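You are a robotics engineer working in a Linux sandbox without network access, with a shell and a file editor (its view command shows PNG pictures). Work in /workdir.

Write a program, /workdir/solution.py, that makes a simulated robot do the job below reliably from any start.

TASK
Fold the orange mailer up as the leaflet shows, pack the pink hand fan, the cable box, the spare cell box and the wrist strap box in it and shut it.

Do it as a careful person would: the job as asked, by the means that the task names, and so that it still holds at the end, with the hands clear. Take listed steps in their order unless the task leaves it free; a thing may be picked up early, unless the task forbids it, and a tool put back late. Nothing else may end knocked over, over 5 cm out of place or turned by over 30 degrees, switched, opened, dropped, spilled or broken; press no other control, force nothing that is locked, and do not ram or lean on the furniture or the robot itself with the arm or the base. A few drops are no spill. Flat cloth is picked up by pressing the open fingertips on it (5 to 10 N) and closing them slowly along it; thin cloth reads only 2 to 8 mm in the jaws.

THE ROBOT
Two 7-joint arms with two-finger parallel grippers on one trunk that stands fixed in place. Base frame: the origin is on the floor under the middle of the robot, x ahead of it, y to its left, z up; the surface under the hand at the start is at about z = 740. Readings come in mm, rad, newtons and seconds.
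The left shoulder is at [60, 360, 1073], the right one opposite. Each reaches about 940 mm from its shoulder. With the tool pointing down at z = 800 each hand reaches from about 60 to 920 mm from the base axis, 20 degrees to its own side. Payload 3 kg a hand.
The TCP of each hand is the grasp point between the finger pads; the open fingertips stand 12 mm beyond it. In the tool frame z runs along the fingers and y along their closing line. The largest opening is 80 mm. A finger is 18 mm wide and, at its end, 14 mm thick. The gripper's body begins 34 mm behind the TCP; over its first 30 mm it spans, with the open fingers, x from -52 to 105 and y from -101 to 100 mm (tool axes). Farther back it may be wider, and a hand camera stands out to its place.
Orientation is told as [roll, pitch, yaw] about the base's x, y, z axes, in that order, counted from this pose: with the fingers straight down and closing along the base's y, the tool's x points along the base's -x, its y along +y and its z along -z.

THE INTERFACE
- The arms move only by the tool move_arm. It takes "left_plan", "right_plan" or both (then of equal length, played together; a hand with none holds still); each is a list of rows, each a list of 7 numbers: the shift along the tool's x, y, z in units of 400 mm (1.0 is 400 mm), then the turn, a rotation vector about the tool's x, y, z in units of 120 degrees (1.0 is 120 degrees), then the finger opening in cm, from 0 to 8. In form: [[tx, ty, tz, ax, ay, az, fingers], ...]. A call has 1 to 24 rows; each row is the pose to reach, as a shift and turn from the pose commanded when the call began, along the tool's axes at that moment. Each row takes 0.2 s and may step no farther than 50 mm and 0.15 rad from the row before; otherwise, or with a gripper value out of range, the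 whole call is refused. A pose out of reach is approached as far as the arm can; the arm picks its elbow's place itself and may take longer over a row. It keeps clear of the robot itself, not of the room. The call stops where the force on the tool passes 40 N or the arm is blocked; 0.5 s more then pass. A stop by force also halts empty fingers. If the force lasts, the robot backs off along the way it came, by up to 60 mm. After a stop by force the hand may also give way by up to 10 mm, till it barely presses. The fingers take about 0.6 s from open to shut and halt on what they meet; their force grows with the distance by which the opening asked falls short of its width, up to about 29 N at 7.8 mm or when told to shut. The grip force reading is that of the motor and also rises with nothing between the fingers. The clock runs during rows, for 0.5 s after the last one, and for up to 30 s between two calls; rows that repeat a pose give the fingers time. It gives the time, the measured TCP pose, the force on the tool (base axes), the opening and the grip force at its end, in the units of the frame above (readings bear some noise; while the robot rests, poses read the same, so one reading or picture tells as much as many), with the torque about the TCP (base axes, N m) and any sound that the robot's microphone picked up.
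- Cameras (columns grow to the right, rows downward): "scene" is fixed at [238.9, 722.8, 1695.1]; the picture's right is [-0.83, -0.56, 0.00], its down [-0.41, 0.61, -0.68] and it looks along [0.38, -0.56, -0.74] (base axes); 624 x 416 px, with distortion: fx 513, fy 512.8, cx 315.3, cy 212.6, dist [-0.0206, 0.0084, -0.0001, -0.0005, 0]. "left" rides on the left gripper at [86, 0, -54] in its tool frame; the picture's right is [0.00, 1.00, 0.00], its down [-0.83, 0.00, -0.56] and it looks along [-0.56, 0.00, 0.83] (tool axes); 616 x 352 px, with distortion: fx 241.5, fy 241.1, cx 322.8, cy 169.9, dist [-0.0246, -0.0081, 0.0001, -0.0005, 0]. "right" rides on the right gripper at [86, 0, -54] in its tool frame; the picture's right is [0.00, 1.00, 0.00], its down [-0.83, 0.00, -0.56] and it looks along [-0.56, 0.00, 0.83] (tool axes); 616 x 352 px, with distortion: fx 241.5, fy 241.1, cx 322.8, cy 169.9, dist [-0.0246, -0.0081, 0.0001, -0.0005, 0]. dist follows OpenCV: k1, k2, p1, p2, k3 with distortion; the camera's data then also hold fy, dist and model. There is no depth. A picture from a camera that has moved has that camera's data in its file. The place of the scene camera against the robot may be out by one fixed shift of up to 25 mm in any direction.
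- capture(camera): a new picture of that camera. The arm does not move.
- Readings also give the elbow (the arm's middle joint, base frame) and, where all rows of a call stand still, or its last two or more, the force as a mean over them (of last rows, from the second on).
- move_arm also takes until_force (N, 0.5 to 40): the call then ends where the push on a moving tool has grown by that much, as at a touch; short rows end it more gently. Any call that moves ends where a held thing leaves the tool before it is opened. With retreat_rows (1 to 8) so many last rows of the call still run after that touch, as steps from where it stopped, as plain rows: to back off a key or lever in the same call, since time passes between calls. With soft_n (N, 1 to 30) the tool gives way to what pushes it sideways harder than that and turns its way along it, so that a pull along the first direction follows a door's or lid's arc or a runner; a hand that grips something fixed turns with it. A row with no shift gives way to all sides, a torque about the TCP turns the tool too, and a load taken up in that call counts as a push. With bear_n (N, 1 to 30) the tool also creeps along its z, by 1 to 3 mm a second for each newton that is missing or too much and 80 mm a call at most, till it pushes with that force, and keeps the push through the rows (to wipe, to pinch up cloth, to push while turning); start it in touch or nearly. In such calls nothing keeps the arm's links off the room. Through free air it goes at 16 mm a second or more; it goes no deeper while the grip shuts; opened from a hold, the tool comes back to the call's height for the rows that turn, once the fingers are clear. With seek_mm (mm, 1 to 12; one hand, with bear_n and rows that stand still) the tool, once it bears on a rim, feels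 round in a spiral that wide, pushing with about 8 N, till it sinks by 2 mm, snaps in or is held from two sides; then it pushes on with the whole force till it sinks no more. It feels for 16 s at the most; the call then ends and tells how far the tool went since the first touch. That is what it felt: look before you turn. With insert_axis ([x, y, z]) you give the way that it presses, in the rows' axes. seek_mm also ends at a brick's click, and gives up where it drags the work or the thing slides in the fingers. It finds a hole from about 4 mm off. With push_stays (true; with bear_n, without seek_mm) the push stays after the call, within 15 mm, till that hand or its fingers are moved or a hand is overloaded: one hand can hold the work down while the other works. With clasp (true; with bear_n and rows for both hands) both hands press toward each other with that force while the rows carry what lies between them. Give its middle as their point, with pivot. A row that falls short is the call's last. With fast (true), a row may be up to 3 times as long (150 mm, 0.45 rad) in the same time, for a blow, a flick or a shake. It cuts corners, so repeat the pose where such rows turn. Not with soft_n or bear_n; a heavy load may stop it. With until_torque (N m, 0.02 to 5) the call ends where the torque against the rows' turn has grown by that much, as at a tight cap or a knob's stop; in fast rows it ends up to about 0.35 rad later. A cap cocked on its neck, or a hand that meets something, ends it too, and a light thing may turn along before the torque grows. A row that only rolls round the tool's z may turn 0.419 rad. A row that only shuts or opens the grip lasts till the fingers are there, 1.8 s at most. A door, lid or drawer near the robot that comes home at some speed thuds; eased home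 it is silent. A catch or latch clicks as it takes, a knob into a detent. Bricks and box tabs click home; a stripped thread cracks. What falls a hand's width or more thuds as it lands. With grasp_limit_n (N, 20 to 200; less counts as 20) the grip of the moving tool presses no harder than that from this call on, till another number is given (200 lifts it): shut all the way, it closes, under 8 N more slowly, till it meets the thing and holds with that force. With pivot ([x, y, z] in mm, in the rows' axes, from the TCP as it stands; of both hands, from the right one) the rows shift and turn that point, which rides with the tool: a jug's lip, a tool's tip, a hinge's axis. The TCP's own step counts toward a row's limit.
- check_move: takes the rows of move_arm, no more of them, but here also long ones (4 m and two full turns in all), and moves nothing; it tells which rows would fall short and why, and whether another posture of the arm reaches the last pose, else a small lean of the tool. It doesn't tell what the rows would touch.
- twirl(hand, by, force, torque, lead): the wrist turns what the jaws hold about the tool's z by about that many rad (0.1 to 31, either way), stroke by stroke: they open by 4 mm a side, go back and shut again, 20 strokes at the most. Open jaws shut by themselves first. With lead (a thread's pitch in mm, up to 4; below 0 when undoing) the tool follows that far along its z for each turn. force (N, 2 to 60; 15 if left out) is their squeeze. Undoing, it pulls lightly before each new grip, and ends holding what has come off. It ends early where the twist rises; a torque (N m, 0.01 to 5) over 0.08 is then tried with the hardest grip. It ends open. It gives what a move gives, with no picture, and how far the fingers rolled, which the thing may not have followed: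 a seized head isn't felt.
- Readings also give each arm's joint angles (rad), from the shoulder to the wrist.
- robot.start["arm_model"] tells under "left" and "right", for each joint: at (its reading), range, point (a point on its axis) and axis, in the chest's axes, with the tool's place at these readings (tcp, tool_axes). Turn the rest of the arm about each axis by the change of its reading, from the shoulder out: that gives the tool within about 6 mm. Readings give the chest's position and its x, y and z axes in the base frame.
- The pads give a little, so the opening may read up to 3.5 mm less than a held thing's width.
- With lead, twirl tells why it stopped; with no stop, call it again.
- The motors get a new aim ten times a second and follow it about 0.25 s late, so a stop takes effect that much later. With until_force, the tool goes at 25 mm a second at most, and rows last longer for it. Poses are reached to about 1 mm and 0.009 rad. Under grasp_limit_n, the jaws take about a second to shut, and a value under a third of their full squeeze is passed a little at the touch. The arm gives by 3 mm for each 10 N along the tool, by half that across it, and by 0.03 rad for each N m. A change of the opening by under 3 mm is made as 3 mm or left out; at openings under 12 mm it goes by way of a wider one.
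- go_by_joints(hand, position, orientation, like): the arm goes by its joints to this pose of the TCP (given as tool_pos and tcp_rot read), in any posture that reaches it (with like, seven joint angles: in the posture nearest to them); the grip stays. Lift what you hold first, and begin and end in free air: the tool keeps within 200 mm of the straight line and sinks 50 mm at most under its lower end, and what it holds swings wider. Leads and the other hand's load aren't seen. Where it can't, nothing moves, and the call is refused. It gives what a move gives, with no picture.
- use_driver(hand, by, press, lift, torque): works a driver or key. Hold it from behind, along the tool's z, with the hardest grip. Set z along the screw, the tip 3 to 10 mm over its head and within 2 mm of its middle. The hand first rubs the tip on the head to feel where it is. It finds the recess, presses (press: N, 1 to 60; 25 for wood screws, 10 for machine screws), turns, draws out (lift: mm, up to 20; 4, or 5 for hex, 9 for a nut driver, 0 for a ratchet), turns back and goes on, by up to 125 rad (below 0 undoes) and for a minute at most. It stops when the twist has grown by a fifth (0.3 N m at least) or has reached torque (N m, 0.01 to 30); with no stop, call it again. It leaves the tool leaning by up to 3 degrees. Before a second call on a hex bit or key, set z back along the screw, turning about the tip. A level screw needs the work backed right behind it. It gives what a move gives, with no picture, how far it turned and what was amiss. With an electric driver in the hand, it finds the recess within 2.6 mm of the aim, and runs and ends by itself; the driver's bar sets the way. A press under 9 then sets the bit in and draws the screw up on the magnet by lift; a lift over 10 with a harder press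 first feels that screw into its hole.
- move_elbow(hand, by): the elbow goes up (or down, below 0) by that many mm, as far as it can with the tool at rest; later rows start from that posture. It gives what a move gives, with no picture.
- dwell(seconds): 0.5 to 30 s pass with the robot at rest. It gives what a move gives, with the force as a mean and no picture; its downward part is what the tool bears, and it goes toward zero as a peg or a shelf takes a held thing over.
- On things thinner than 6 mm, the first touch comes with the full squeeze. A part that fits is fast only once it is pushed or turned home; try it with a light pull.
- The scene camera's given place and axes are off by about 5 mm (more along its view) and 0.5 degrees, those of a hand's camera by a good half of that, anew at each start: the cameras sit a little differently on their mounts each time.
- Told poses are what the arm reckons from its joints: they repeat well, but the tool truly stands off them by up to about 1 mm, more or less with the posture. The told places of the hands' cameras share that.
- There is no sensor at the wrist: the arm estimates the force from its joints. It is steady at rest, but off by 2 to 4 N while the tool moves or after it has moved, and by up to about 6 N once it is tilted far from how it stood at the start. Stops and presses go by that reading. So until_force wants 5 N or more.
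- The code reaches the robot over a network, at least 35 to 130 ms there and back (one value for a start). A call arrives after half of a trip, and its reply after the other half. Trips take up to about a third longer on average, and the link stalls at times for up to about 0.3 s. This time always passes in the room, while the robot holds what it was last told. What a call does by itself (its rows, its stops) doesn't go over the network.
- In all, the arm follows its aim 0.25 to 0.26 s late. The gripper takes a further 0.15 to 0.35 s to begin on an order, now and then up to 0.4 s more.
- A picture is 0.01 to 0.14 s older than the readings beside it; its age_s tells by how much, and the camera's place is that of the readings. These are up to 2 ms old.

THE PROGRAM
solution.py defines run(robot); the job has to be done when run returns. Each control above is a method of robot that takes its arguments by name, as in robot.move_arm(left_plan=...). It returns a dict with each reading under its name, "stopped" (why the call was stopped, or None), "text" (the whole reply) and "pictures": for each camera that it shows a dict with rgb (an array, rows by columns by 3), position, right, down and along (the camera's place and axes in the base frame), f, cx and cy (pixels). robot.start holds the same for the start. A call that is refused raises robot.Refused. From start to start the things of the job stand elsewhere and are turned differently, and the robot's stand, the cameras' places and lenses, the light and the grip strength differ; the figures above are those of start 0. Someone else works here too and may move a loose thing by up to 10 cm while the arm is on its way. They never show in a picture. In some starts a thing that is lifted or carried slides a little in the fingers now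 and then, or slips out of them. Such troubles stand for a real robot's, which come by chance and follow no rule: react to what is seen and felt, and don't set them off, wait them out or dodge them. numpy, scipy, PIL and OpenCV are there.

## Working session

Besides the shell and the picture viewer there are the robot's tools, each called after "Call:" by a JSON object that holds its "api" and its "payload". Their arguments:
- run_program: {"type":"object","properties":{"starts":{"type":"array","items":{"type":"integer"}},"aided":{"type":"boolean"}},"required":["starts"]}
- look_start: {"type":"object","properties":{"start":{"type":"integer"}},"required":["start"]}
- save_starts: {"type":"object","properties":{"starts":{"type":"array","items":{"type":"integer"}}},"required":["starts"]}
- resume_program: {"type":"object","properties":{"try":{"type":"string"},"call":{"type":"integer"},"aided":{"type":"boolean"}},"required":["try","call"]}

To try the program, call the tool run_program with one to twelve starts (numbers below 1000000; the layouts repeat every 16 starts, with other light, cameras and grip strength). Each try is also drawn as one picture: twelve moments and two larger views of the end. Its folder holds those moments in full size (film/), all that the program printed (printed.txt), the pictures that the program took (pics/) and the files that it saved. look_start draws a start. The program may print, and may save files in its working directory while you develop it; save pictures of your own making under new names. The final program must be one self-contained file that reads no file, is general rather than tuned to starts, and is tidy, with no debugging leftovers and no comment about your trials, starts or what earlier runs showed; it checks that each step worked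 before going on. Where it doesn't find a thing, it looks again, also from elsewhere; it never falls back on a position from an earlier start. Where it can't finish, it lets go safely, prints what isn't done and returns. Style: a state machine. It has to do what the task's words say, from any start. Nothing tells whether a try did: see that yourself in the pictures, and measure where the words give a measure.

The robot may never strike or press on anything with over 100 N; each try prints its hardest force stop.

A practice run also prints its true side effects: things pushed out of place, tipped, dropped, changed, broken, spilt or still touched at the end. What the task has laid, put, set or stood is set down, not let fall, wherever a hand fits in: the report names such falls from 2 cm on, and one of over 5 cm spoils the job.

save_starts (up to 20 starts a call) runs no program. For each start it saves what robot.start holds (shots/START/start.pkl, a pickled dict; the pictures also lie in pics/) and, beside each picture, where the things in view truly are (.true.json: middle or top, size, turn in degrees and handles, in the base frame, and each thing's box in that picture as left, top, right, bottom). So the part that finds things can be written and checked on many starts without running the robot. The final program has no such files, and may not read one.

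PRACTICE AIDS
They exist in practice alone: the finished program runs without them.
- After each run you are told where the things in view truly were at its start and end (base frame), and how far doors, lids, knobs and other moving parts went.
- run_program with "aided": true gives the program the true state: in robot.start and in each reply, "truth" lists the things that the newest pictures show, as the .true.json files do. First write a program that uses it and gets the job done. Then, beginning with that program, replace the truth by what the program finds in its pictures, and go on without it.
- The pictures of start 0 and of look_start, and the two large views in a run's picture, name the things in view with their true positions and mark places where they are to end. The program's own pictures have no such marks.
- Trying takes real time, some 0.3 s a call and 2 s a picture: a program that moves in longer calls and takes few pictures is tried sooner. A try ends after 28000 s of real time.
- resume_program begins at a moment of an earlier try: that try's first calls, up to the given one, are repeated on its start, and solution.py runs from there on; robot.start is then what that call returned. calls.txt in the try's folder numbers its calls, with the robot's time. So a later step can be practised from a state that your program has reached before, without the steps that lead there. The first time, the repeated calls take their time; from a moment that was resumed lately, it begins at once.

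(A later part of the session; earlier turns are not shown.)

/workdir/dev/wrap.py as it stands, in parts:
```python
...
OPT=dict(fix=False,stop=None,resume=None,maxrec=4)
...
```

```bash
cd /workdir/dev; cat plan.py pack.py job.py
```

```text
from itertools import islice, product
from scene import *
# ---------------------------------------------------------------- planning
# A zone is a list of boxes, in the mailer's frame, that the card or the hands will pass through.

MARGIN = 12.0
MIDDLE = vec(0, 59, 0)                       # the blank's centre of mass, and the centre of its turns


def space(half_width, y0, y1, underside=0):
    return vec(-half_width, min(y0, y1), underside), vec(half_width, max(y0, y1), 1000)


STATION_ZONE = [space(100, 0, 350), space(175, -145, 272), space(262, -165, 185), space(310, -50, 50),
                space(335, -105, 105, 45), space(410, -25, 25, 40), space(430, -105, 175, 90), space(110, 0, 385, 90)]


def clearance(boxes, points):
    """How far each point stays from the nearest box; below 0 inside one."""
    low, high = np.moveaxis(np.array(boxes), 1, 0)
    return np.maximum(low - points[:, None], points[:, None] - high).max(2).min(1)


def hand_parts(gap):
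    """Boxes in the tool frame around fingers, body, socket and camera, and the room above them."""
    return [((-9, -gap / 2 - 15, -40), (9, gap / 2 + 15, TIP)), ((-31, -101, -300), (31, 101, -34)),
            ((-52, -18, -300), (0, 18, -45)), ((0, -16, -300), (105, 16, -47))]


def card_zone(mailer):
    return [(low, vec(*high[:2], 1000)) for low, high in mailer.bounds()]


def flap_zone(mailer, flap):
    def beyond(distance):
        return flap.crease - flap.inward[1] * (flap.length + distance)

    return card_zone(mailer) + [space(60, 0, beyond(32)), space(120, 0, beyond(75), 45), space(45, 0, beyond(135), 40)]


def slide_zone(mailer, flap):
    return card_zone(mailer) + [space(130, flap.crease - 105, flap.crease + 105, 80)]


class Planner:
    """Chooses where the mailer is worked on, how it gets there and where goods wait."""

    def __init__(self, scene):
        self.scene, self.mailer, self.ground = scene, scene.mailer, scene.ground
        self.clouds = {name: good.cloud() for name, good in scene.goods.items()}

    def in_the_way(self, zone, frames):
        return [name for name, cloud in self.clouds.items()
                if any(clearance(zone, frame.local(cloud)).min() < MARGIN for frame in frames)]

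    def hindrance(self, zone, frames):
        """A cost in mm of travel for goods to clear away, and for nearing other things or the table's edge."""
        room = np.array([min(clearance(zone, frame.local(self.ground.obstacles)).min(initial=99) - 25,
                             frame.point(MIDDLE)[0] - self.ground.edge - 55) for frame in frames])
        return 60 * len(self.in_the_way(zone, frames)) - 20 * np.minimum(room, 0).sum()

    def station(self):
        """The place, square to the robot, where the box is erected, packed and shut."""
        frames = [Frame(x, y, -90, 1 if y <= 0 else -1) for x in range(440, 541, 10) for y in range(-90, 61, 10)]
        frames = [f for f in frames if spare_reach(f.worker, tuck_grip(f, 0, 97)) > 5]
        return min(frames, key=lambda f: abs(f.x - 505) + abs(f.y) / 2 + 10 * max(0, self.ground.edge + 85 - f.x)
                   + self.hindrance(STATION_ZONE, [f]))

    def can_fold(self, flap, frame, spare):
        pin = flap.pinned(frame)
        return (frame.side * frame.direction(flap.inward)[1] > -0.2 and pin.p[0] > self.ground.edge + 20 + spare
                and all(comfortable(frame.worker, flap.raked(frame, a), spare) for a in (30, 10, flap.overbend))
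                and comfortable(frame.helper, pin, spare))

    def place_to_fold(self, flap, station):
        """A place where this flap can be raised, not far off the way to the station."""
        ends = self.mailer.frame(), station

        def travel(frame):
            return sum(np.hypot(np.linalg.norm(frame.point(MIDDLE) - end.point(MIDDLE)), 3 * wrap(frame.yaw - end.yaw))
                       for end in ends)

        frames = [Frame(x, y, yaw, side) for x in range(380, 641, 20) for y in range(-200, 161, 30)
                  for yaw in range(-180, 180, 12) for side in SIDES]
        workable = islice((f for f in sorted(frames, key=travel) if self.can_fold(flap, f, 35)), 120)
        zone = flap_zone(self.mailer, flap)
        return sorted(workable, key=lambda f: travel(f) + self.hindrance(zone, [f]))

    def route(self, handles, goals):
        """The handle, the side of its hand's camera and the frames on the way to the first goal that can be had."""
        start = self.mailer.frame()
        for goal in goals:
            spin, shift = wrap(goal.yaw - start.yaw), goal.point(MIDDLE) - start.point(MIDDLE)
            routes = []
            for detour in product((0, -40, 40, -80, 80), repeat=2):
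                frames = []
                for t in np.linspace(0, 1, 9):
                    middle = start.point(MIDDLE) + t * shift + sind(180 * t) * vec(*detour, 0)
                    frames.append(Frame(*(middle - turn(UP, start.yaw + t * spin) @ MIDDLE)[:2], start.yaw + t * spin))
                routes += [(np.hypot(*detour) + self.hindrance(slide_zone(self.mailer, flap), frames), flap, frames)
                           for flap in handles]
            for _, flap, frames in sorted(routes, key=lambda route: route[0]):
                own_side = -1 if frames[4].point((0, flap.crease, 0))[1] > 0 else 1
                for side, camera in product((own_side, -own_side), SIDES):
                    mirrored = [frame.on(side) for frame in frames]
                    if all(comfortable(f.worker, flap.handle(f, camera, 86), 8) for f in mirrored):
                        return flap, camera, mirrored
        raise StepFailed("the mailer can't be brought into reach")

    def grip(self, name):
        """The best way to take one of the goods, as (hand, grip, pose); grips fit for packing come first."""
        good, choices = self.scene.goods[name], []
        others = np.vstack([self.ground.obstacles, self.mailer.cloud(), *(c for n, c in self.clouds.items() if n != name)])
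        hand = HANDS[int(good["y"] < self.mailer["y"])]
        for grip, play, lean in product(good.grips(), (28, 12), (0, 12, -12, 24, -24)):
            pose = good.frame().pose(grip.tips, leaning(grip.camera, lean), grip.camera, min(80, grip.width + play))
            if comfortable(hand, pose, 0) and clearance(hand_parts(pose.gap), (others - pose.p) @ pose.R).min() > 3:
                grip = grip._replace(packs=grip.packs and not lean)
                choices.append(((not grip.packs, abs(lean), -play, pose.R[0, 0]), hand, grip, pose))
        return min(choices, key=lambda choice: choice[0], default=(None,) * 4)[1:]

    def parking(self, name, hand, pose, claims):
        """The least shift that takes one of the goods out of all claims, each a zone with its frames."""
        cloud, card = self.clouds[name], self.mailer.bounds()
        others = [good for other, good in self.scene.goods.items() if other != name]
        for shift in sorted((vec(*s, 0) for s in product(range(-320, 321, 16), repeat=2)), key=np.linalg.norm):
            if (self.ground.is_free(cloud + shift, 30)
                    and comfortable(hand, pose.moved(shift), 10) and comfortable(hand, Pose(pose.p + shift, TOOL_DOWN, 0), 40)
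                    and all(clearance(good.bounds(), good.frame().local(cloud + shift)).min() > 36 for good in others)
                    and all(clearance(zone, frame.local(cloud + shift)).min() > 2 * MARGIN
                            for zone, frames in claims for frame in frames)
                    and all(clearance(card, self.mailer.frame().local(cloud + t * shift)).min() > MARGIN for t in (0.4, 0.7))):
                return shift
        raise StepFailed(f"there is no free spot for the {name}")
from plan import *
# ---------------------------------------------------------------- packing
# The gripper is as wide as the box, so it leans to bring its fingertips down to the floor.

SLOTS = {"spare cell box": (-66, -21, 21.5), "cable box": (-13, -24, 11), "wrist strap box": (47, -29, -16)}


def take(scene, name, packing):
    """Grip one of the goods, looking at it on the way down. Returns the hand, the grip and its pose."""
    arms, lift, looks = scene.arms, 90, 0
    while True:
        hand, grip, pose = Planner(scene).grip(name)
        if not grip or packing and not grip.packs:
            raise StepFailed(f"the hand can't get at the {name}")
        if not lift:
            break
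        if looks == 0:
            arms.go(hand, pose.at_height(200))
        if lift > 50:
            arms.go(hand, arms.aim[hand].at_height(pose.p[2] - TABLE_Z + lift))
        arms.go(hand, [pose.moved(lift * UP)] * 3, step=25)
        before, looks = scene.goods.pop(name), looks + 1
        found = find_good([scene.view(hand)], GOODS[name], lambda p: np.linalg.norm(p - pose.p) < 170, whole=False)
        if not found or looks > 6:
            raise StepFailed(f"the {name} is no longer there")
        scene.goods[name] = found
        still = np.linalg.norm(found.frame().origin - before.frame().origin) < 8
        lift = 90 if not still else 36 if lift > 50 else 0
    arms.go(hand, pose.moved(32 * UP))
    arms.go(hand, pose, until_force=8)
    arms.jaws(hand, grip.squeeze)
    if not arms.holds(hand) or abs(arms.gap(hand) - grip.width) > 4:
        raise StepFailed(f"the {name} is not in the jaws")
    arms.trails[hand] = [arms.aim[hand]]
    return hand, grip, arms.aim[hand]


def let_go(arms, hand, grip):
    arms.trails.clear()
    arms.jaws(hand, grip.width + 6)
    arms.go(hand, arms.aim[hand].moved(-24 * arms.aim[hand].R[:, 2]), step=6)
    arms.go(hand, arms.aim[hand].at_height(135), step=20)


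def park(scene, name, claims):
    """Set one of the goods down where it is out of the way."""
    arms = scene.arms
    hand, grip, pose = take(scene, name, packing=False)
    shift = Planner(scene).parking(name, hand, pose, claims)
    good = scene.goods.pop(name)
    arms.go(hand, [pose.moved(40 * UP), pose.moved(shift + 40 * UP), pose.moved(shift + 12 * UP)], step=18)
    arms.go(hand, pose.moved(shift + UP), step=3)
    let_go(arms, hand, grip)
    scene.goods[name] = good.but({"x": good["x"] + shift[0], "y": good["y"] + shift[1]})


def carry_to(arms, hand, frame, pose):
    """Take the load round the upright lid and in over a side wall."""
    side = 1 if hand == "right" else -1
    lifted = arms.aim[hand].at_height(pose.p[2] - TABLE_Z)
    way = [upright(frame, (330 * side, y, pose.p[2] - TABLE_Z - 7), frame.axes.T @ pose.R[:, 0], pose.gap)
           for y in (frame.local(lifted.p)[1], -50)]
    arms.go(hand, [lifted, *way, pose], step=25)


def pack_fan(scene, name):
    arms = scene.arms
    hand, grip, _ = take(scene, name, packing=True)
    frame = scene.mailer.frame(1 if hand == "left" else -1)
    del scene.goods[name]

    def over_box(y, z, gap=0):
        Q = turn(OUT, 12) @ turn(REAR, 8)
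        return frame.pose((-15, y, z), Q @ -UP, Q @ -OUT, gap)

    carry_to(arms, hand, frame.on(1), over_box(-42, 135))
    arms.go(hand, [over_box(-23, 125), over_box(-22, 90)], step=10)
    arms.go(hand, over_box(-22, 48), step=4)
    arms.trails.clear()
    arms.jaws(hand, 26)
    arms.wait(0.5)
    arms.go(hand, over_box(-22, 70, 26), step=5)
    arms.go(hand, [over_box(-30, 100, 26), over_box(-60, 130, 26)])
    return hand


def push_fan_back(scene, fan):
    """Slide the fan against the back wall, which leaves the front of the box to the cartons."""
    arms = scene.arms
    frame = scene.mailer.frame(1 if cosd(fan["yaw"] - scene.mailer["yaw"]) > 0 else -1)
    way = [upright(frame, p, gap=50) for p in ((290, -50, 150), (-15, -52, 120))]
    arms.go(frame.worker, way)
    arms.go(frame.worker, upright(frame, (-15, -52, 36), gap=50), step=9)
    arms.go(frame.worker, upright(frame, (-15, 12, 36), gap=50), step=6)
    arms.go(frame.worker, [upright(frame, p, gap=50) for p in ((-15, 0, 36), (-15, -10, 130))], step=20)
    return frame.worker


def pack_carton(scene, name):
    arms, frame = scene.arms, scene.mailer.frame()
    hand, grip, _ = take(scene, name, packing=True)
    x, y, roll = SLOTS[name]
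    del scene.goods[name]

    def over_slot(z):
        return frame.pose((x, y, z), leaning(-OUT, roll), -REAR, grip.squeeze)

    floor = CARD + 1.5 + grip.tips[2] * cosd(roll) + grip.width / 2 * abs(sind(roll))
    carry_to(arms, hand, frame, over_slot(floor + 95))
    arms.go(hand, over_slot(floor + 25), step=12)
    arms.go(hand, over_slot(floor), step=4)
    let_go(arms, hand, grip)
    return hand


def look_inside(scene, hand):
    """Take stock of the open box."""
    frame = scene.mailer.frame(1 if hand == "right" else -1)
    scene.arms.go(hand, Pose(frame.point((0, -50, 150)), scene.arms.aim[hand].R, 80))
    views = scene.views_from({hand: upright(frame, (15, -50, 140), OUT)})
    scene.packed = {}
    for name in GOODS.keys() - scene.goods.keys():
        found = find_good(views, GOODS[name].but({"z": CARD}), lambda p: (np.abs(frame.local(p)[:2]) < (105, 68)).all())
        if found:
            scene.packed[name] = found
    scene.arms.go(hand, upright(frame, (270, -50, 200), OUT))
from contextlib import suppress
from collections import Counter
from functools import partial
from pack import *
# ---------------------------------------------------------------- the state machine


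class Job:
    """Each state is a method that returns the next one. After every piece of hand work
    comes `check`, which looks at the mailer, and `choose`, which goes by what was seen."""

    TRIES = 4

    def __init__(self, robot):
        self.arms = Arms(robot)
        self.scene = Scene(self.arms)
        self.station = None
        self.expected, self.tries = {}, Counter()

    def run(self, state):
        while state:
            try:
                state = state()
            except (StepFailed, self.arms.robot.Refused) as trouble:
                print("Backing off:", trouble)
                state = self.recover

    def attempt(self, state, subject, *details):
        self.tries[state, subject] += 1
        return partial(state, subject, *details) if self.tries[state, subject] <= self.TRIES else self.give_up

    def with_room(self, zone, frames, *work):
        """That piece of work, or first the clearing away of goods that lie in its zone."""
        for name in Planner(self.scene).in_the_way(zone, frames):
            return self.attempt(self.clear_away, name, [(zone, frames)])
        return self.attempt(*work)

    def survey(self):
        self.scene.survey()
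        self.station = Planner(self.scene).station()
        return self.check

    def check(self):
        self.scene.track(self.expected)
        self.expected = {}
        for hand, pose in self.scene.rest_poses().items():
            self.arms.unwind(hand, pose)
        return self.choose

    def choose(self):
        scene, mailer = self.scene, self.scene.mailer
        if GOODS.keys() - scene.goods.keys() - scene.packed.keys():
            return self.attempt(self.search_goods, len(scene.packed))
        planner = Planner(scene)
        flat = [flap for flap in FLAPS if mailer[flap.name] < flap.enough and mailer["back"] < 35]
        for flap, side in product(flat, SIDES):
            if planner.can_fold(flap, mailer.frame(side), 12):
                return self.with_room(flap_zone(mailer, flap), [mailer.frame()], self.raise_flap, flap, side)
        astray = np.linalg.norm(mailer.frame().point(250 * REAR) - self.station.point(250 * REAR))
        if flat or astray > (15 if mailer["back"] < 35 else 50) or abs(wrap(mailer["yaw"] - self.station.yaw)) > 9:
            goals = planner.place_to_fold(flat[0], self.station) if flat else [self.station]
            handles = [flap for flap in FLAPS if flap not in flat] if mailer["back"] < 35 else FLAPS[:1]
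            flap, camera, frames = planner.route(handles, goals)
            return self.with_room(slide_zone(mailer, flap), frames, self.move_mailer, flap, camera, frames)
        ears = [side for side in SIDES if min(mailer["front ear", side], mailer["back ear", side]) < 55]
        if mailer["back"] < 77 and len(ears) == 2:
            return self.with_room(STATION_ZONE, [self.station], self.raise_back, self.station.side)
        for side in ears:
            return self.attempt(self.turn_ears, side)
        for side in set(SIDES) - scene.latched:
            return self.attempt(self.lock_side, side)
        for name, good in scene.packed.items():
            if isinstance(good, Fan) and len(scene.packed) == 1 and mailer.frame().local(good.frame().origin)[1] < 20:
                return self.attempt(self.stow_fan, name)
        grips = {name: planner.grip(name)[1] for name in GOODS if name in scene.goods}
        for name, grip in grips.items():
            if grip:
                return self.attempt(self.pack, name) if grip.packs else self.attempt(self.clear_away, name, [])
        if grips:
            return self.give_up
        if mailer["lid"] > 86:
            return None
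        for side in SIDES:
            if mailer["wing", side] < 68 and mailer["lid"] < 20:
                return self.attempt(self.turn_wing, side)
        return self.attempt(self.shut, self.station.side)

    def search_goods(self, _):
        scene = self.scene
        if len(scene.latched) == 2:
            self.arms.go("right", upright(scene.mailer.frame(), (270, -50, 200), OUT))
            look_inside(scene, "right")
        scene.find_goods(scene.wide_views(), GOODS.keys() - scene.packed.keys())
        return self.check

    def clear_away(self, name, claims):
        park(self.scene, name, claims + [(STATION_ZONE, [self.station]), (card_zone(self.scene.mailer), [self.scene.mailer.frame()])])
        return self.check

    def raise_flap(self, flap, side):
        self.expected = {flap.name: flap.enough + 10}
        flap.fold(self.scene, self.scene.mailer.frame(side))
        return self.check

    def move_mailer(self, flap, camera, frames):
        slide(self.scene, flap, camera, frames)
        return self.check

    def raise_back(self, side):
        self.expected = {"back": 85, "lid": 1, "tuck": 3}
        fold_back_wall(self.scene, self.scene.mailer.frame(side))
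        return self.check

    def turn_ears(self, side):
        self.expected = {("back ear", side): 79, ("front ear", side): 79}
        fold_ears(self.scene, self.scene.mailer.frame(side))
        return self.check

    def lock_side(self, side):
        self.expected = {(name, side): 90 for name in SIDE_WALL}
        if fold_side(self.scene, self.scene.mailer.frame(side)):
            self.scene.latched.add(side)
        return self.check

    def pack(self, name):
        put_in = pack_fan if isinstance(GOODS[name], Fan) else pack_carton
        look_inside(self.scene, put_in(self.scene, name))
        return self.check

    def stow_fan(self, name):
        look_inside(self.scene, push_fan_back(self.scene, self.scene.packed[name]))
        return self.check

    def turn_wing(self, side):
        self.expected = {("wing", side): 82}
        fold_wing(self.scene, self.scene.mailer.frame(side))
        return self.check

    def shut(self, side):
        self.expected = {"lid": 90, "tuck": 90, ("wing", 1): 90, ("wing", -1): 90}
        shut_lid(self.scene, self.scene.mailer.frame(side))
        return self.check

    def recover(self):
        self.tries[self.recover] += 1
        if self.tries[self.recover] > 6 * self.TRIES:
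            return self.give_up
        self.arms.back_off()
        return self.check if self.scene.mailer else self.survey

    def give_up(self):
        scene, undone = self.scene, []
        if len(scene.latched) < 2:
            undone.append("the mailer is not folded up")
        undone += [f"the {name} is not packed" for name in GOODS if name not in scene.packed]
        print("Not done:", ", ".join(undone + ["the mailer is not shut"]))
        with suppress(StepFailed, self.arms.robot.Refused):
            self.arms.back_off()


def run(robot):
    job = Job(robot)
    job.run(job.survey)
```

```bash
cd /workdir/dev; cat wrap.py dbg.py; cat l s; cat t5.py shots.py; cat ../solution.py; ls ../runs | tail -8
```

```text
"debug wrapper: logs calls and truth, saves views and job states"
import sys,time,json
sys.path.insert(0,'/workdir/dev')
import job as J, scene as S, motion
from dbg import *
from shots import true_mailer,fine_mailer,NAMES,TN
from functools import partial
OPT=dict(fix=False,stop=None,resume=None,maxrec=4)
def nm(k): return short(TN[k])
class DScene(S.Scene):
    def view(s,hand):
        spy=s.arms.robot; r=spy.capture(camera=hand); p=dict(r['pictures'][hand]); s.fresh=getattr(s,'fresh',set())|{t['name'] for t in r.get('truth') or []}; t=s.arms.pose(hand)
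        pickle.dump(dict({k:v for k,v in p.items() if k!='rgb'},png=cv2.imencode('.png',p['rgb'])[1],cam=hand,T=dict(spy.T),fresh={t['name'] for t in r.get('truth') or []},tool=(t.p,t.R,t.gap),mount=s.mounts[hand].copy(),tag=sys._getframe(1).f_code.co_name if 'views_from' not in (sys._getframe(1).f_code.co_name,sys._getframe(2).f_code.co_name) else '',state=spy.state,
            mailer=dict(s.mailer or {}),expected=getattr(s,'exp',None)),open(f'view{spy.n:03d}.pkl','wb'))
        return S.View(p,t,s.mounts[hand])
    def track(s,expected):
        s.exp=dict(expected); s.fresh=set(); spy=s.arms.robot
        try: super().track(expected)
        finally: s.exp=None
        m=s.mailer; o=f"  seen {m['x']:.0f},{m['y']:.0f},{m['yaw']:.0f} "
        if 'orange mailer' in spy.T:
            t=true_mailer(spy.T); t.update({k:np.nan for k in TN if 'orange mailer '+TN[k] not in s.fresh}); e=[m['x']-t['x'],m['y']-t['y'],wrap(m['yaw']-t['yaw'])]
            o+='err %.1f,%.1f,%.1f '%tuple(e)+' '.join(f"{nm(k)}={m[k]:.0f}/{t[k]:.0f}" for k in TN if k in expected or abs(m[k]-t[k])>12)
            if OPT['fix']:
                if np.hypot(*e[:2])>3.5 or abs(e[2])>1.5: m.update({k:t[k] for k in S.PLACE}); o+=' FIXPOSE'
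                for k in TN:
                    if (m[k] or k in expected) and abs(m[k]-t[k])>14: m[k]=t[k]; o+=' FIX'+nm(k)
        else: o+=' '.join(f"{nm(k)}={m[k]:.0f}" for k in expected)
        for n,g in s.packed.items(): o+=f" {n[:4]}{np.round(m.frame().local(g.frame().origin)[:2]).astype(int).tolist()}" if 'pack' in spy.state or 'stow' in spy.state else ''
        print(o,file=spy.f,flush=True)
import pack
_c=pack.carry_to
def carry_to(arms,hand,frame,pose):
    _c(arms,hand,frame,pose); DJob.me.scene.view(hand)
pack.carry_to=carry_to
import cv2
class DJob(J.Job):
    def __init__(s,robot):
        super().__init__(robot); s.scene=DScene(s.arms); DJob.me=s
    def run(s,state):
        spy=s.arms.robot; rec=0
        while state:
            name=getattr(state,'func',state).__name__; a=getattr(state,'args',())
            label=name+(f"({getattr(a[0],'name',a[0])})" if a else '')
            if name=='choose':
                sc=s.scene; pickle.dump(dict(scene={k:v for k,v in vars(sc).items() if k!='arms'},job={k:v for k,v in vars(s).items() if k not in('arms','scene','tries')},aim=s.arms.aim),open(f'state{spy.n:03d}.pkl','wb'))
            elif name!='check': print(f"## {spy.n} {label} t={s.arms.reading['clock']:.0f}",file=spy.f,flush=True)
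            if name not in('check','choose'): spy.state=label
            if OPT['stop'] and label.startswith(OPT['stop']): return
            try: state=state()
            except (StepFailed,spy.Refused) as e:
                print(f'## FAIL {label}: {e}',file=spy.f,flush=True); print('FAIL',label,str(e)[:70]); state=s.recover; rec+=1
                if rec>OPT['maxrec']: return
        print('## end',spy.n,file=spy.f,flush=True)
def run(robot):
    spy=Spy(robot); spy.Refused=robot.Refused; spy.state=''; job=DJob(spy)
    if OPT['resume']:
        tr,n=OPT['resume']; d=pickle.load(open(f'/workdir/runs/{tr}/state{n:03d}.pkl','rb')); spy.n=n
        vars(job.scene).update(d['scene']); vars(job).update(d['job']); job.arms.aim=d['aim']
        return job.run(job.choose)
    job.run(job.survey)
import numpy as np
from motion import *
import shape
SH={'left ':'L','right ':'R','outer wall':'out','inner wall':'in','wall top':'top','front ear':'fe','back ear':'be','front wall':'F','back wall':'B','lid wing':'w','tuck flap':'tuck','orange mailer ':''}
def short(n):
    for a,b in SH.items(): n=n.replace(a,b)
    return n
LIM=[[-2.86,2.86],[-1.73,1.73],[-2.86,2.86],[0.105,3.037],[-2.86,2.86],[-0.576,3.124],[-3.648,2.077]]
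STD=('clock','left_','right_','chest','left joints allow','right joints allow','stops so far')
class Spy:
    """wraps robot: logs each call to log.txt, keeps truth"""
    def __init__(s,robot):
        s.r=robot; s.start=robot.start; s.T={}; s.A={}; s.n=0; s.f=open('log.txt','w'); s.tag=''; s.M=None; s.lastM=''; s.warn=''; s.quiet=False; s.last=robot.start; s.note(robot.start,'start',HANDS)
    def note(s,r,name,hands):
        ch=[]
        for t in r.get('truth') or []:
            s.T[t['name']]=t
            if 'now' in t:
                k=short(t['name'])
                if abs(t['now']-s.A.get(k,0))>0.9: ch.append(f"{k}={t['now']:.0f}"); s.A[k]=t['now']
        o=f"{s.n} {s.tag} "; s.tag=''
        m=s.T.get('orange mailer')
        if m: s.M=Frame(*m['centre'][:2],m['yaw'])
        if name=='capture':
            if ch: print(o+'cap '+' '.join(ch),file=s.f,flush=True)
            return
        M=s.M or Frame(0,0,0)
        for h in hands:
            o+=f"{h[0]}{np.round(M.local(r[h+'_tool_pos']),1).tolist()}F{np.round(r[h+'_contact_force']@M.axes).astype(int).tolist()}g{r[h+'_grip_width']:.0f} "
        if m:
            ms=f"M{[int(v) for v in m['centre']]}{m['yaw']:.0f}t{m['tilt']} ".replace('742]','741]')
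            if ms!=s.lastM: o+=ms; s.lastM=ms
        o+=' '.join(sorted(ch))+s.warn; s.warn=''
        for h in hands:
            for i,q in enumerate(r[h+'_joint angles']):
                lo,hi=LIM[i]
                if min(q-lo,hi-q)<0.12 or (i==2 and abs(q)>1.2): o+=f' {h[0]}J{i+1}={q:.2f}'
        o+=' '.join(' !'+l[:150] for l in r['text'].split('\n') if l and not l.startswith(STD))
        print(o.replace(', ',','),file=s.f,flush=True)
    def __getattr__(s,name):
        def call(**kw):
            if name=='move_arm': s.clear(kw)
            r=getattr(s.r,name)(**kw); s.n+=1
            if 'left_tool_pos' in r: s.last=r
            if name!='check_move': s.note(r,name,[h for h in HANDS if h+'_plan' in kw or kw.get('hand')==h] or HANDS)
            return r
        return call
    def frame(s):
        m=s.T['orange mailer']; return Frame(*m['centre'][:2],m['yaw'])
    def clear(s,kw):
        n=len(kw.get('left_plan') or kw.get('right_plan')); best=(1e9,''); low=(1e9,''); sp=1e9
        for i in sorted(set(list(range(0,n,2))+[n-1])):
            P={}
            for h in HANDS:
                R=Rotation.from_euler('xyz',s.last[h+'_tcp_rot']).as_matrix()@TOOL_DOWN; p=np.array(s.last[h+'_tool_pos']); g=s.last[h+'_grip_width']
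                if h+'_plan' in kw:
                    w=np.array(kw[h+'_plan'][i]); p=p+R@w[:3]*400; R=R@Rotation.from_rotvec(w[3:6]*np.radians(120)).as_matrix(); g=w[6]*10
                    low=min(low,shape.lowest(Pose(p,R,g))); sp=min(sp,spare_reach(h,Pose(p,R,g)))
                P[h]=Pose(p,R,g)
            best=min(best,shape.between(P['left'],P['right']))
        if best[0]<15: s.warn+=f' HH{best[0]:.0f}:{best[1]}'
        if low[0]<12: s.warn+=f' LOW{low[0]:.0f}:{low[1]}'
        if sp<25: s.warn+=f' REACH{sp:.0f}'
import pickle,os
class DArms(Arms):
    """keeps the aims per call so that a try can be resumed at any moment"""
    def __init__(s,spy,tr=None,call=0):
        super().__init__(spy); s.base=call; s.hist={}
        f=f'/workdir/runs/{tr}/aims.pkl'
        if tr and os.path.exists(f):
            s.hist={k:v for k,v in pickle.load(open(f,'rb')).items() if k<=call}
            if s.hist: s.aim={h:Pose(*v) for h,v in s.hist[max(s.hist)].items()}
    def _play(s,rows,options):
        r=super()._play(rows,options)
        s.hist[s.base+s.robot.n]={h:(a.p,a.R,a.gap) for h,a in s.aim.items()}
        pickle.dump(s.hist,open('aims.pkl','wb'))
        return r
#!/bin/bash
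# show the log of the last run
cd /workdir; d=$(ls -d runs/*|tail -1); echo $d; tail -n ${1:-200} $d/log.txt
#!/bin/bash
# state summary of the runs of the last call (or of run number $1)
cd /workdir; n=${1:-$(ls runs|tail -1|cut -c1-3)}; for d in runs/${n}*; do echo "== $d"; grep -E '^(##|  seen)' $d/log.txt | sed 's/ t=[0-9]*//; s/^## //' | awk '/^  seen/{printf "%s\n",$0;next}{printf "%s |",$0}' | cut -c1-${2:-200}; echo; done
# offline planner simulation on recorded surveys
from shots import *
from job import *
import sys,time,os
class FA: pass
def scene_of(run):
    P=shots(run)[:6]; sc=Scene(FA()); V=[view(p,sc.mounts) for p in P]; sc.wide_views=lambda:V; sc.survey(); return sc
def px(P): return np.round(np.c_[(700-P[:,1])/3.5,(1100-P[:,0])/3.5]).astype(np.int32)
def poly(im,t,c):
    for S in t.solids(): q=px(S); cv2.polylines(im,[q[hull(q)]],True,c,1)
ims=[]
for run in sys.argv[1:]:
    f=f'/tmp/sc_{run}.pkl'
    if os.path.exists(f): sc=pickle.load(open(f,'rb'))
    else: sc=scene_of(run); del sc.wide_views; pickle.dump(sc,open(f,'wb'))
    j=Job.__new__(Job); j.scene=sc; j.tries=Counter(); sc.latched=set(); t0=time.time()
    j.station=Planner(sc).station(); o=f'{run[-2:]} e{sc.ground.edge:.0f} {sc.ground.span[0]:.0f} st({j.station.x},{j.station.y})'
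    im=np.zeros((270,400,3),np.uint8); q=px(sc.ground.obstacles); q=q[(q>=0).all(1)&(q[:,0]<400)&(q[:,1]<270)]; im[q[:,1],q[:,0]]=255; im[int((1100-sc.ground.edge)/3.5),:int((700-sc.ground.span[0])/3.5)]=128
    poly(im,sc.mailer,(120,60,0))
    for g in sc.goods.values(): poly(im,g,(255,0,255))
    try:
      for k in range(16):
        st=j.choose(); n=st.func.__name__; a=st.args
        if n=='raise_flap': sc.mailer[a[0].name]=a[0].enough+10; o+=f' {a[0].name}{a[1]:+d}'
        elif n=='move_mailer':
            F=a[2][-1]; o+=f' slide[{a[0].name} {F.worker[0]} c{a[1]} {F.x:.0f},{F.y:.0f},{F.yaw:.0f} h{Planner(sc).hindrance(slide_zone(sc.mailer,a[0]),a[2]):.0f}]'; sc.mailer.update(x=F.x,y=F.y,yaw=F.yaw); poly(im,sc.mailer,(0,90,160)); cv2.polylines(im,[px(np.array([f.point(MIDDLE) for f in a[2]]))],False,(255,255,0))
        elif n=='clear_away':
            pl=Planner(sc); h,g,p=pl.grip(a[0]); s=pl.parking(a[0],h,p,a[1]+[(card_zone(sc.mailer),[sc.mailer.frame()])]); G=sc.goods[a[0]]; G=sc.goods[a[0]]=G.but(dict(x=G['x']+s[0],y=G['y']+s[1])); poly(im,G,(0,255,0)); o+=f' park[{a[0][:5]} {s[0]:.0f},{s[1]:.0f}]'
        else: break
    except Exception as e: o+=' FAIL '+repr(e)
    poly(im,sc.mailer,(255,140,0)); ims.append(im); print(o,round(time.time()-t0))
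sheet(ims,4)
import pickle,glob,cv2,numpy as np
def shots(run):
    A=pickle.load(open(f'/workdir/runs/{run}/aims.pkl','rb')); out=[]
    for f in sorted(glob.glob(f'/workdir/runs/{run}/shot*.pkl')):
        p=pickle.load(open(f,'rb')); p['n']=int(f[-7:-4]); p['aim']=A[max(k for k in A if k<=p['n'])]; out.append(p)
    return out
def sheet(ims,cols,sc=1,out='/workdir/v/m.png'):
    ims=[cv2.resize(i,None,fx=sc,fy=sc,interpolation=cv2.INTER_AREA) for i in ims]
    while len(ims)%cols: ims.append(ims[0]*0)
    cv2.imwrite(out,np.vstack([np.hstack(ims[k:k+cols]) for k in range(0,len(ims),cols)])[...,::-1])
from sight import *
NAMES={'hand fan':'pink hand fan'}
TN={'front':'front wall','back':'back wall','lid':'lid','tuck':'tuck flap'}
for s,w in ((1,'right'),(-1,'left')):
    TN.update({('front ear',s):w+' front ear',('back ear',s):w+' back ear',('wing',s):w+' lid wing',('outer',s):w+' outer wall',('rim',s):w+' wall top',('inner',s):w+' inner wall'})
def true_mailer(T):
    m=T['orange mailer']; M=Mailer({n:0.0 for n in PANELS},colour='orange',x=m['centre'][0],y=m['centre'][1],yaw=m['yaw'])
    for k,n in TN.items():
        if 'orange mailer '+n in T: M[k]=T['orange mailer '+n]['now']
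    return M
def fine_mailer(T):
    "pose from all flat panel centres"
    M=true_mailer(T); loc={'front':(0,-106.5),'back':(0,106.5),'lid':(0,211.35)}
    for s in SIDES: loc.update({('outer',s):(s*150.8,0),('rim',s):(s*191.7,0),('inner',s):(s*232.2,0)})
    A=[(0,0)];B=[T['orange mailer']['centre'][:2]]
    for k,v in loc.items():
        if 'orange mailer '+TN[k] in T: A.append(v); B.append(T['orange mailer '+TN[k]]['centre'][:2])
    A=np.array(A)@[1,1j]; B=np.array(B)@[1,1j]; r=((B-B.mean())*np.conj(A-A.mean())).sum(); r/=abs(r); t=B.mean()-r*A.mean()
    return M.but(dict(x=t.real,y=t.imag,yaw=np.degrees(np.angle(r))))
def view(p,mounts):
    h=p['cam']; return View(p,Pose(*p['aim'][h]),mounts[h])
def overlay(v,things):
    im=np.ascontiguousarray((v.rgb*(0.5+0.5*v.seen[...,None])).astype(np.uint8))
    for t in things:
        if t is None: continue
        for px in map(v.project,t.solids()): cv2.polylines(im,[np.round(px[hull(px)]*8).astype(np.int32)],True,(255,255,0),1,cv2.LINE_AA,3)
    return im
def views(run,pred=lambda p:True):
    out=[]
    for f in sorted(glob.glob(f'/workdir/runs/{run}/view*.pkl')):
        p=pickle.load(open(f,'rb')); p['n']=int(f.split('view')[-1][:-4]); p['run']=f.split('/')[-2]
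        if pred(p): p['rgb']=cv2.imdecode(p['png'],1); p['v']=View(p,Pose(*p['tool']),p['mount']); p['M']=Mailer(p['mailer']); out.append(p)
    return out
import sys
sys.path.insert(0,'/workdir/dev')
from wrap import run,OPT
OPT.update(fix=True)
054_start23
055_start20
056_start22
057_start24
058_start24
059_start24
060_start24
061_start24
```

```bash
cd /workdir; cat > solution.py <<'E'
import sys
sys.path.insert(0,'/workdir/dev')
from wrap import run,OPT
OPT.update(fix=False,maxrec=3)
E
nproc; free -g
```

```text
2
               total        used        free      shared  buff/cache   available
Mem:               3           0           3           0           0           3
Swap:              0           0           0
```

Call:
{"api": "run_program", "payload": {"starts": [25,26,32,33], "aided": true}}

```text
start 25: the program ran to its end; ended at 730 s after 391 calls; force stops 1, the hardest at 40 N; side effects: none; picture: runs/062_start25/film.png
truly, at the start (base frame, mm): orange mailer middle [528.0, -112.0, 741.0], turned 47.0 degrees; pink hand fan middle [613.0, 361.0, 765.0], turned 32.0 degrees; orange mailer inside top [526.0, -110.0, 743.0], turned 47.0 degrees; cable box middle [598.0, -365.0, 750.0], turned 81.0 degrees; spare cell box middle [684.0, -410.0, 752.0], turned 109.0 degrees; wrist strap box middle [705.0, -336.0, 749.0], turned -9.0 degrees; orange mailer right back ear middle [548.0, 63.0, 741.0], turned to 0.0 degrees (shut 90.0, open 0.0); orange mailer right lid wing middle [462.0, 128.0, 741.0], turned to 0.0 degrees (shut 90.0, open 0.0); orange mailer back wall middle [450.0, -40.0, 741.0], turned to -0.0 degrees (shut 90.0, open 0.0); orange mailer lid middle [374.0, 32.0, 741.0], turned to -0.0 degrees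 (shut 90.0, open 0.0); orange mailer right outer wall middle [631.0, -2.0, 741.0], turned to -0.0 degrees (shut 90.0, open 0.0); orange mailer right wall top middle [659.0, 28.0, 741.0], turned to 0.0 degrees (shut 90.0, open 0.0); orange mailer left front ear middle [509.0, -288.0, 741.0], turned to -0.0 degrees (shut 90.0, open 0.0); orange mailer tuck flap middle [299.0, 101.0, 741.0], turned to -0.0 degrees (shut 90.0, open 0.0); orange mailer right inner wall middle [687.0, 58.0, 741.0], turned to 0.0 degrees (shut 90.0, open 0.0); orange mailer left lid wing middle [284.0, -63.0, 741.0], turned to 0.0 degrees (shut 90.0, open 0.0)
truly, at the end (base frame, mm): orange mailer middle [478.0, -50.0, 741.0], turned -91.0 degrees; pink hand fan middle [507.0, -46.0, 768.0], turned -91.0 degrees; orange mailer inside top [482.0, -50.0, 743.0], turned -91.0 degrees; cable box middle [598.0, -365.0, 750.0], turned 81.0 degrees; spare cell box middle [460.0, 15.0, 755.0], turned 179.0 degrees; wrist strap box middle [705.0, -336.0, 749.0], turned -9.0 degrees; orange mailer right lid wing middle [547.0, -182.0, 885.0], turned to 0.3 degrees (shut 90.0, open 0.0); orange mailer left lid wing middle [551.0, 79.0, 885.0], turned to -1.3 degrees (shut 90.0, open 0.0); orange mailer left wall top middle [480.0, 60.0, 817.0], turned to 89.7 degrees (shut 90.0, open 0.0); orange mailer right wall top middle [477.0, -161.0, 817.0], turned to 84.6 degrees (shut 90.0, open 0.0); orange mailer tuck flap middle [547.0, -51.0, 985.0], turned to 3.9 degrees (shut 90.0, open 0.0); orange mailer left outer wall middle [480.0, 63.0, 779.0], turned to 89.6 degrees (shut 90.0, open 0.0); orange mailer right outer wall middle [477.0, -164.0, 779.0], turned to 89.7 degrees (shut 90.0, open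 0.0); orange mailer left inner wall middle [480.0, 56.0, 780.0], turned to 89.7 degrees (shut 90.0, open 0.0); orange mailer right inner wall middle [477.0, -157.0, 780.0], turned to 94.8 degrees (shut 90.0, open 0.0); orange mailer lid middle [549.0, -51.0, 884.0], turned to 0.4 degrees (shut 90.0, open 0.0)
truly, parts that move: orange mailer right back ear turns from 90 (shut) to 0 (open) degrees: 0 at the start, -24.7 to 136 on the way, 89.6 at the end; orange mailer right lid wing turns from 90 (shut) to 0 (open) degrees: 0 at the start, 0 to 0.3 on the way, 0.3 at the end; orange mailer back wall turns from 90 (shut) to 0 (open) degrees: -0 at the start, -0 to 146.5 on the way, 89.4 at the end; orange mailer lid turns from 90 (shut) to 0 (open) degrees: -0 at the start, -0 to 7.8 on the way, 0.4 at the end; orange mailer right outer wall turns from 90 (shut) to 0 (open) degrees: -0 at the start, -0 to 90.3 on the way, 89.7 at the end; orange mailer right wall top turns from 90 (shut) to 0 (open) degrees: 0 at the start, 0 to 84.7 on the way, 84.6 at the end; orange mailer left front ear turns from 90 (shut) to 0 (open) degrees: -0 at the start, -21.4 to 137.8 on the way, 89.6 at the end; orange mailer tuck flap turns from 90 (shut) to 0 (open) degrees: -0 at the start, -44.4 to 123.8 on the way, 3.9 at the end
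FAIL raise_flap(tuck) stopped in row 16 (left hand): the arm was blocked (hand on something 
FAIL raise_flap(tuck) stopped in row 14 (left hand): the arm was blocked (hand on something 
Not done: the hand fan is not packed, the spare cell box is not packed, the cable box is not packed, the wrist strap box is not packed, the mailer is not shut

start 26: the program ran to its end; ended at 750 s after 399 calls; force stops 1, the hardest at 42 N; side effects: none; picture: runs/062_start26/film.png
truly, at the start (base frame, mm): orange mailer middle [533.0, 34.0, 741.0], turned -73.0 degrees; pink hand fan middle [520.0, 448.0, 765.0], turned -6.0 degrees; orange mailer inside top [537.0, 35.0, 743.0], turned -73.0 degrees; cable box middle [483.0, -345.0, 750.0], turned -144.0 degrees; spare cell box middle [638.0, -340.0, 752.0], turned -91.0 degrees; wrist strap box middle [762.0, -208.0, 749.0], turned 129.0 degrees; orange mailer right inner wall middle [601.0, -188.0, 741.0], turned to 0.0 degrees (shut 90.0, open 0.0); orange mailer right wall top middle [589.0, -149.0, 741.0], turned to 0.0 degrees (shut 90.0, open 0.0); orange mailer right front ear middle [474.0, -132.0, 741.0], turned to -0.0 degrees (shut 90.0, open 0.0); orange mailer right outer wall middle [577.0, -110.0, 741.0], turned to -0.0 degrees (shut 90.0, open 0.0); orange mailer left back ear middle [592.0, 200.0, 741.0], turned to 0.0 degrees (shut 90.0, open 0.0); orange mailer left outer wall middle [488.0, 178.0, 741.0], turned to 0.0 degrees (shut 90.0, open 0.0); orange mailer left wall top middle [476.0, 217.0, 741.0], turned to 0.0 degrees (shut 90.0, open 0.0); orange mailer left inner wall middle [464.0, 256.0, 741.0], turned to 0.0 degrees (shut 90.0, open 0.0); orange mailer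 left lid wing middle [697.0, 221.0, 741.0], turned to 0.0 degrees (shut 90.0, open 0.0); orange mailer right back ear middle [675.0, -70.0, 741.0], turned to 0.0 degrees (shut 90.0, open 0.0)
truly, at the end (base frame, mm): orange mailer middle [508.0, 8.0, 741.0], turned -93.0 degrees; pink hand fan middle [537.0, 12.0, 768.0], turned -92.0 degrees; orange mailer inside top [512.0, 7.0, 743.0], turned -93.0 degrees; cable box middle [485.0, 22.0, 753.0], turned 177.0 degrees; spare cell box middle [490.0, 73.0, 755.0], turned 177.0 degrees; wrist strap box middle [476.0, -40.0, 752.0], turned 177.0 degrees; orange mailer right lid wing middle [573.0, -126.0, 885.0], turned to -1.0 degrees (shut 90.0, open 0.0); orange mailer left lid wing middle [584.0, 135.0, 885.0], turned to 0.1 degrees (shut 90.0, open 0.0); orange mailer left wall top middle [513.0, 118.0, 816.0], turned to 91.2 degrees (shut 90.0, open 0.0); orange mailer right wall top middle [503.0, -102.0, 817.0], turned to 86.4 degrees (shut 90.0, open 0.0); orange mailer tuck flap middle [577.0, 5.0, 985.0], turned to 3.4 degrees (shut 90.0, open 0.0); orange mailer left outer wall middle [513.0, 121.0, 779.0], turned to 89.6 degrees (shut 90.0, open 0.0); orange mailer right outer wall middle [503.0, -106.0, 779.0], turned to 89.6 degrees (shut 90.0, open 0.0); orange mailer left inner wall middle [513.0, 114.0, 779.0], turned to 88.2 degrees (shut 90.0, open 0.0); orange mailer right inner wall middle [504.0, -99.0, 780.0], turned to 93.1 degrees (shut 90.0, open 0.0); orange mailer lid middle [578.0, 5.0, 884.0], turned to 0.4 degrees (shut 90.0, open 0.0)
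truly, parts that move: orange mailer right inner wall turns from 90 (shut) to 0 (open) degrees: 0 at the start, 0 to 120.6 on the way, 93.1 at the end; orange mailer right wall top turns from 90 (shut) to 0 (open) degrees: 0 at the start, 0 to 87.2 on the way, 86.4 at the end; orange mailer right front ear turns from 90 (shut) to 0 (open) degrees: -0 at the start, -24.1 to 139.5 on the way, 89.6 at the end; orange mailer right outer wall turns from 90 (shut) to 0 (open) degrees: -0 at the start, -1.6 to 90.3 on the way, 89.6 at the end; orange mailer left back ear turns from 90 (shut) to 0 (open) degrees: 0 at the start, -24.1 to 136 on the way, 89.6 at the end; orange mailer left outer wall turns from 90 (shut) to 0 (open) degrees: 0 at the start, 0 to 90.3 on the way, 89.6 at the end; orange mailer left wall top turns from 90 (shut) to 0 (open) degrees: 0 at the start, 0 to 99.5 on the way, 91.2 at the end; orange mailer left inner wall turns from 90 (shut) to 0 (open) degrees: 0 at the start, 0 to 102.4 on the way, 88.2 at the end
FAIL turn_ears(1) row 13 was out of reach
FAIL turn_ears(-1) stopped in row 12 (left hand): the force on the tool passed its limit 
Not done: the hand fan is not packed, the mailer is not shut

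start 32: the program ran to its end; ended at 746 s after 403 calls; force stops 0; side effects: none; picture: runs/062_start32/film.png
truly, at the start (base frame, mm): orange mailer middle [472.0, -23.0, 741.0], turned -72.0 degrees; pink hand fan middle [521.0, 294.0, 765.0], turned -18.0 degrees; orange mailer inside top [476.0, -22.0, 743.0], turned -72.0 degrees; cable box middle [686.0, -324.0, 750.0], turned 23.0 degrees; spare cell box middle [523.0, -380.0, 752.0], turned 20.0 degrees; wrist strap box middle [377.0, -296.0, 749.0], turned 16.0 degrees; orange mailer left lid wing middle [632.0, 168.0, 741.0], turned to 0.0 degrees (shut 90.0, open 0.0); orange mailer lid middle [673.0, 44.0, 741.0], turned to -0.0 degrees (shut 90.0, open 0.0); orange mailer left back ear middle [527.0, 144.0, 741.0], turned to 0.0 degrees (shut 90.0, open 0.0); orange mailer tuck flap middle [769.0, 76.0, 741.0], turned to -0.0 degrees (shut 90.0, open 0.0); orange mailer back wall middle [574.0, 10.0, 741.0], turned to -0.0 degrees (shut 90.0, open 0.0); orange mailer right inner wall middle [546.0, -244.0, 741.0], turned to 0.0 degrees (shut 90.0, open 0.0); orange mailer right front ear middle [417.0, -191.0, 741.0], turned to -0.0 degrees (shut 90.0, open 0.0); orange mailer right wall top middle [533.0, -205.0, 741.0], turned to 0.0 degrees (shut 90.0, open 0.0); orange mailer left outer wall middle [425.0, 120.0, 741.0], turned to 0.0 degrees (shut 90.0, open 0.0); orange mailer right outer wall middle [520.0, -167.0, 741.0], turned to -0.0 degrees (shut 90.0, open 0.0)
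truly, at the end (base frame, mm): orange mailer middle [496.0, 10.0, 741.0], turned -88.0 degrees; pink hand fan middle [522.0, 17.0, 768.0], turned -88.0 degrees; orange mailer inside top [500.0, 10.0, 743.0], turned -88.0 degrees; cable box middle [686.0, -324.0, 750.0], turned 23.0 degrees; spare cell box middle [473.0, 76.0, 755.0], turned 2.0 degrees; wrist strap box middle [377.0, -296.0, 749.0], turned 16.0 degrees; orange mailer left lid wing middle [563.0, 143.0, 885.0], turned to 0.0 degrees (shut 90.0, open 0.0); orange mailer right lid wing middle [572.0, -118.0, 885.0], turned to -2.8 degrees (shut 90.0, open 0.0); orange mailer right wall top middle [499.0, -100.0, 817.0], turned to 85.2 degrees (shut 90.0, open 0.0); orange mailer left wall top middle [493.0, 120.0, 817.0], turned to 88.4 degrees (shut 90.0, open 0.0); orange mailer tuck flap middle [566.0, 12.0, 985.0], turned to 3.8 degrees (shut 90.0, open 0.0); orange mailer right outer wall middle [499.0, -103.0, 779.0], turned to 89.7 degrees (shut 90.0, open 0.0); orange mailer left outer wall middle [493.0, 124.0, 779.0], turned to 89.6 degrees (shut 90.0, open 0.0); orange mailer right inner wall middle [499.0, -96.0, 780.0], turned to 94.3 degrees (shut 90.0, open 0.0); orange mailer left inner wall middle [493.0, 117.0, 780.0], turned to 91.1 degrees (shut 90.0, open 0.0); orange mailer lid middle [567.0, 12.0, 884.0], turned to -0.1 degrees (shut 90.0, open 0.0)
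truly, parts that move: orange mailer left lid wing turns from 90 (shut) to 0 (open) degrees: 0 at the start, 0 to 0 on the way, 0 at the end; orange mailer lid turns from 90 (shut) to 0 (open) degrees: -0 at the start, -2.6 to 7.9 on the way, -0.1 at the end; orange mailer left back ear turns from 90 (shut) to 0 (open) degrees: 0 at the start, -25.7 to 135.9 on the way, 89.6 at the end; orange mailer tuck flap turns from 90 (shut) to 0 (open) degrees: -0 at the start, -44.2 to 122.2 on the way, 3.8 at the end; orange mailer back wall turns from 90 (shut) to 0 (open) degrees: -0 at the start, -0 to 146.8 on the way, 89.4 at the end; orange mailer right inner wall turns from 90 (shut) to 0 (open) degrees: 0 at the start, 0 to 122.1 on the way, 94.3 at the end; orange mailer right front ear turns from 90 (shut) to 0 (open) degrees: -0 at the start, -21.8 to 140.3 on the way, 89.6 at the end; orange mailer right wall top turns from 90 (shut) to 0 (open) degrees: 0 at the start, 0 to 86.2 on the way, 85.2 at the end
FAIL turn_ears(-1) row 16 was out of reach
Not done: the hand fan is not packed, the spare cell box is not packed, the cable box is not packed, the wrist strap box is not packed, the mailer is not shut

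start 33: the program ran to its end; ended at 697 s after 378 calls; force stops 0; side effects: none; picture: runs/062_start33/film.png
truly, at the start (base frame, mm): orange mailer middle [543.0, -7.0, 741.0], turned -86.0 degrees; pink hand fan middle [473.0, 368.0, 765.0], turned 31.0 degrees; orange mailer inside top [547.0, -7.0, 743.0], turned -86.0 degrees; cable box middle [439.0, -328.0, 750.0], turned -8.0 degrees; spare cell box middle [602.0, -362.0, 752.0], turned 18.0 degrees; wrist strap box middle [810.0, -205.0, 749.0], turned 50.0 degrees; orange mailer right inner wall middle [557.0, -239.0, 741.0], turned to 0.0 degrees (shut 90.0, open 0.0); orange mailer right front ear middle [446.0, -154.0, 741.0], turned to -0.0 degrees (shut 90.0, open 0.0); orange mailer right wall top middle [555.0, -198.0, 741.0], turned to 0.0 degrees (shut 90.0, open 0.0); orange mailer right outer wall middle [552.0, -158.0, 741.0], turned to -0.0 degrees (shut 90.0, open 0.0); orange mailer left wall top middle [531.0, 185.0, 741.0], turned to 0.0 degrees (shut 90.0, open 0.0); orange mailer left outer wall middle [534.0, 144.0, 741.0], turned to 0.0 degrees (shut 90.0, open 0.0); orange mailer left inner wall middle [529.0, 225.0, 741.0], turned to 0.0 degrees (shut 90.0, open 0.0); orange mailer right back ear middle [657.0, -141.0, 741.0], turned to 0.0 degrees (shut 90.0, open 0.0); orange mailer left back ear middle [639.0, 141.0, 741.0], turned to 0.0 degrees (shut 90.0, open 0.0); orange mailer front wall middle [437.0, -13.0, 741.0], turned to 0.0 degrees (shut 90.0, open 0.0)
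truly, at the end (base frame, mm): orange mailer middle [503.0, 17.0, 741.0], turned -91.0 degrees; pink hand fan middle [531.0, 22.0, 768.0], turned -90.0 degrees; orange mailer inside top [507.0, 17.0, 743.0], turned -91.0 degrees; cable box middle [439.0, -328.0, 750.0], turned -8.0 degrees; spare cell box middle [487.0, 82.0, 755.0], turned 0.0 degrees; wrist strap box middle [810.0, -205.0, 749.0], turned 50.0 degrees; orange mailer right lid wing middle [574.0, -114.0, 885.0], turned to -3.9 degrees (shut 90.0, open 0.0); orange mailer left lid wing middle [575.0, 147.0, 885.0], turned to 0.0 degrees (shut 90.0, open 0.0); orange mailer right wall top middle [502.0, -93.0, 817.0], turned to 81.5 degrees (shut 90.0, open 0.0); orange mailer left wall top middle [504.0, 128.0, 817.0], turned to 80.8 degrees (shut 90.0, open 0.0); orange mailer tuck flap middle [571.0, 17.0, 985.0], turned to 3.9 degrees (shut 90.0, open 0.0); orange mailer right outer wall middle [502.0, -96.0, 779.0], turned to 89.7 degrees (shut 90.0, open 0.0); orange mailer left outer wall middle [504.0, 131.0, 779.0], turned to 89.7 degrees (shut 90.0, open 0.0); orange mailer right inner wall middle [502.0, -89.0, 781.0], turned to 97.9 degrees (shut 90.0, open 0.0); orange mailer left inner wall middle [504.0, 124.0, 781.0], turned to 98.6 degrees (shut 90.0, open 0.0); orange mailer lid middle [573.0, 17.0, 884.0], turned to 0.5 degrees (shut 90.0, open 0.0)
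truly, parts that move: orange mailer right inner wall turns from 90 (shut) to 0 (open) degrees: 0 at the start, 0 to 121.8 on the way, 97.9 at the end; orange mailer right front ear turns from 90 (shut) to 0 (open) degrees: -0 at the start, -21.6 to 140.4 on the way, 89.6 at the end; orange mailer right wall top turns from 90 (shut) to 0 (open) degrees: 0 at the start, 0 to 81.6 on the way, 81.5 at the end; orange mailer right outer wall turns from 90 (shut) to 0 (open) degrees: -0 at the start, -0.5 to 90.3 on the way, 89.7 at the end; orange mailer left wall top turns from 90 (shut) to 0 (open) degrees: 0 at the start, 0 to 99 on the way, 80.8 at the end; orange mailer left outer wall turns from 90 (shut) to 0 (open) degrees: 0 at the start, 0 to 90.3 on the way, 89.7 at the end; orange mailer left inner wall turns from 90 (shut) to 0 (open) degrees: 0 at the start, 0 to 109.1 on the way, 98.6 at the end; orange mailer right back ear turns from 90 (shut) to 0 (open) degrees: 0 at the start, -23.3 to 133.6 on the way, 89.6 at the end
Not done: the hand fan is not packed, the spare cell box is not packed, the cable box is not packed, the wrist strap box is not packed, the mailer is not shut
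```

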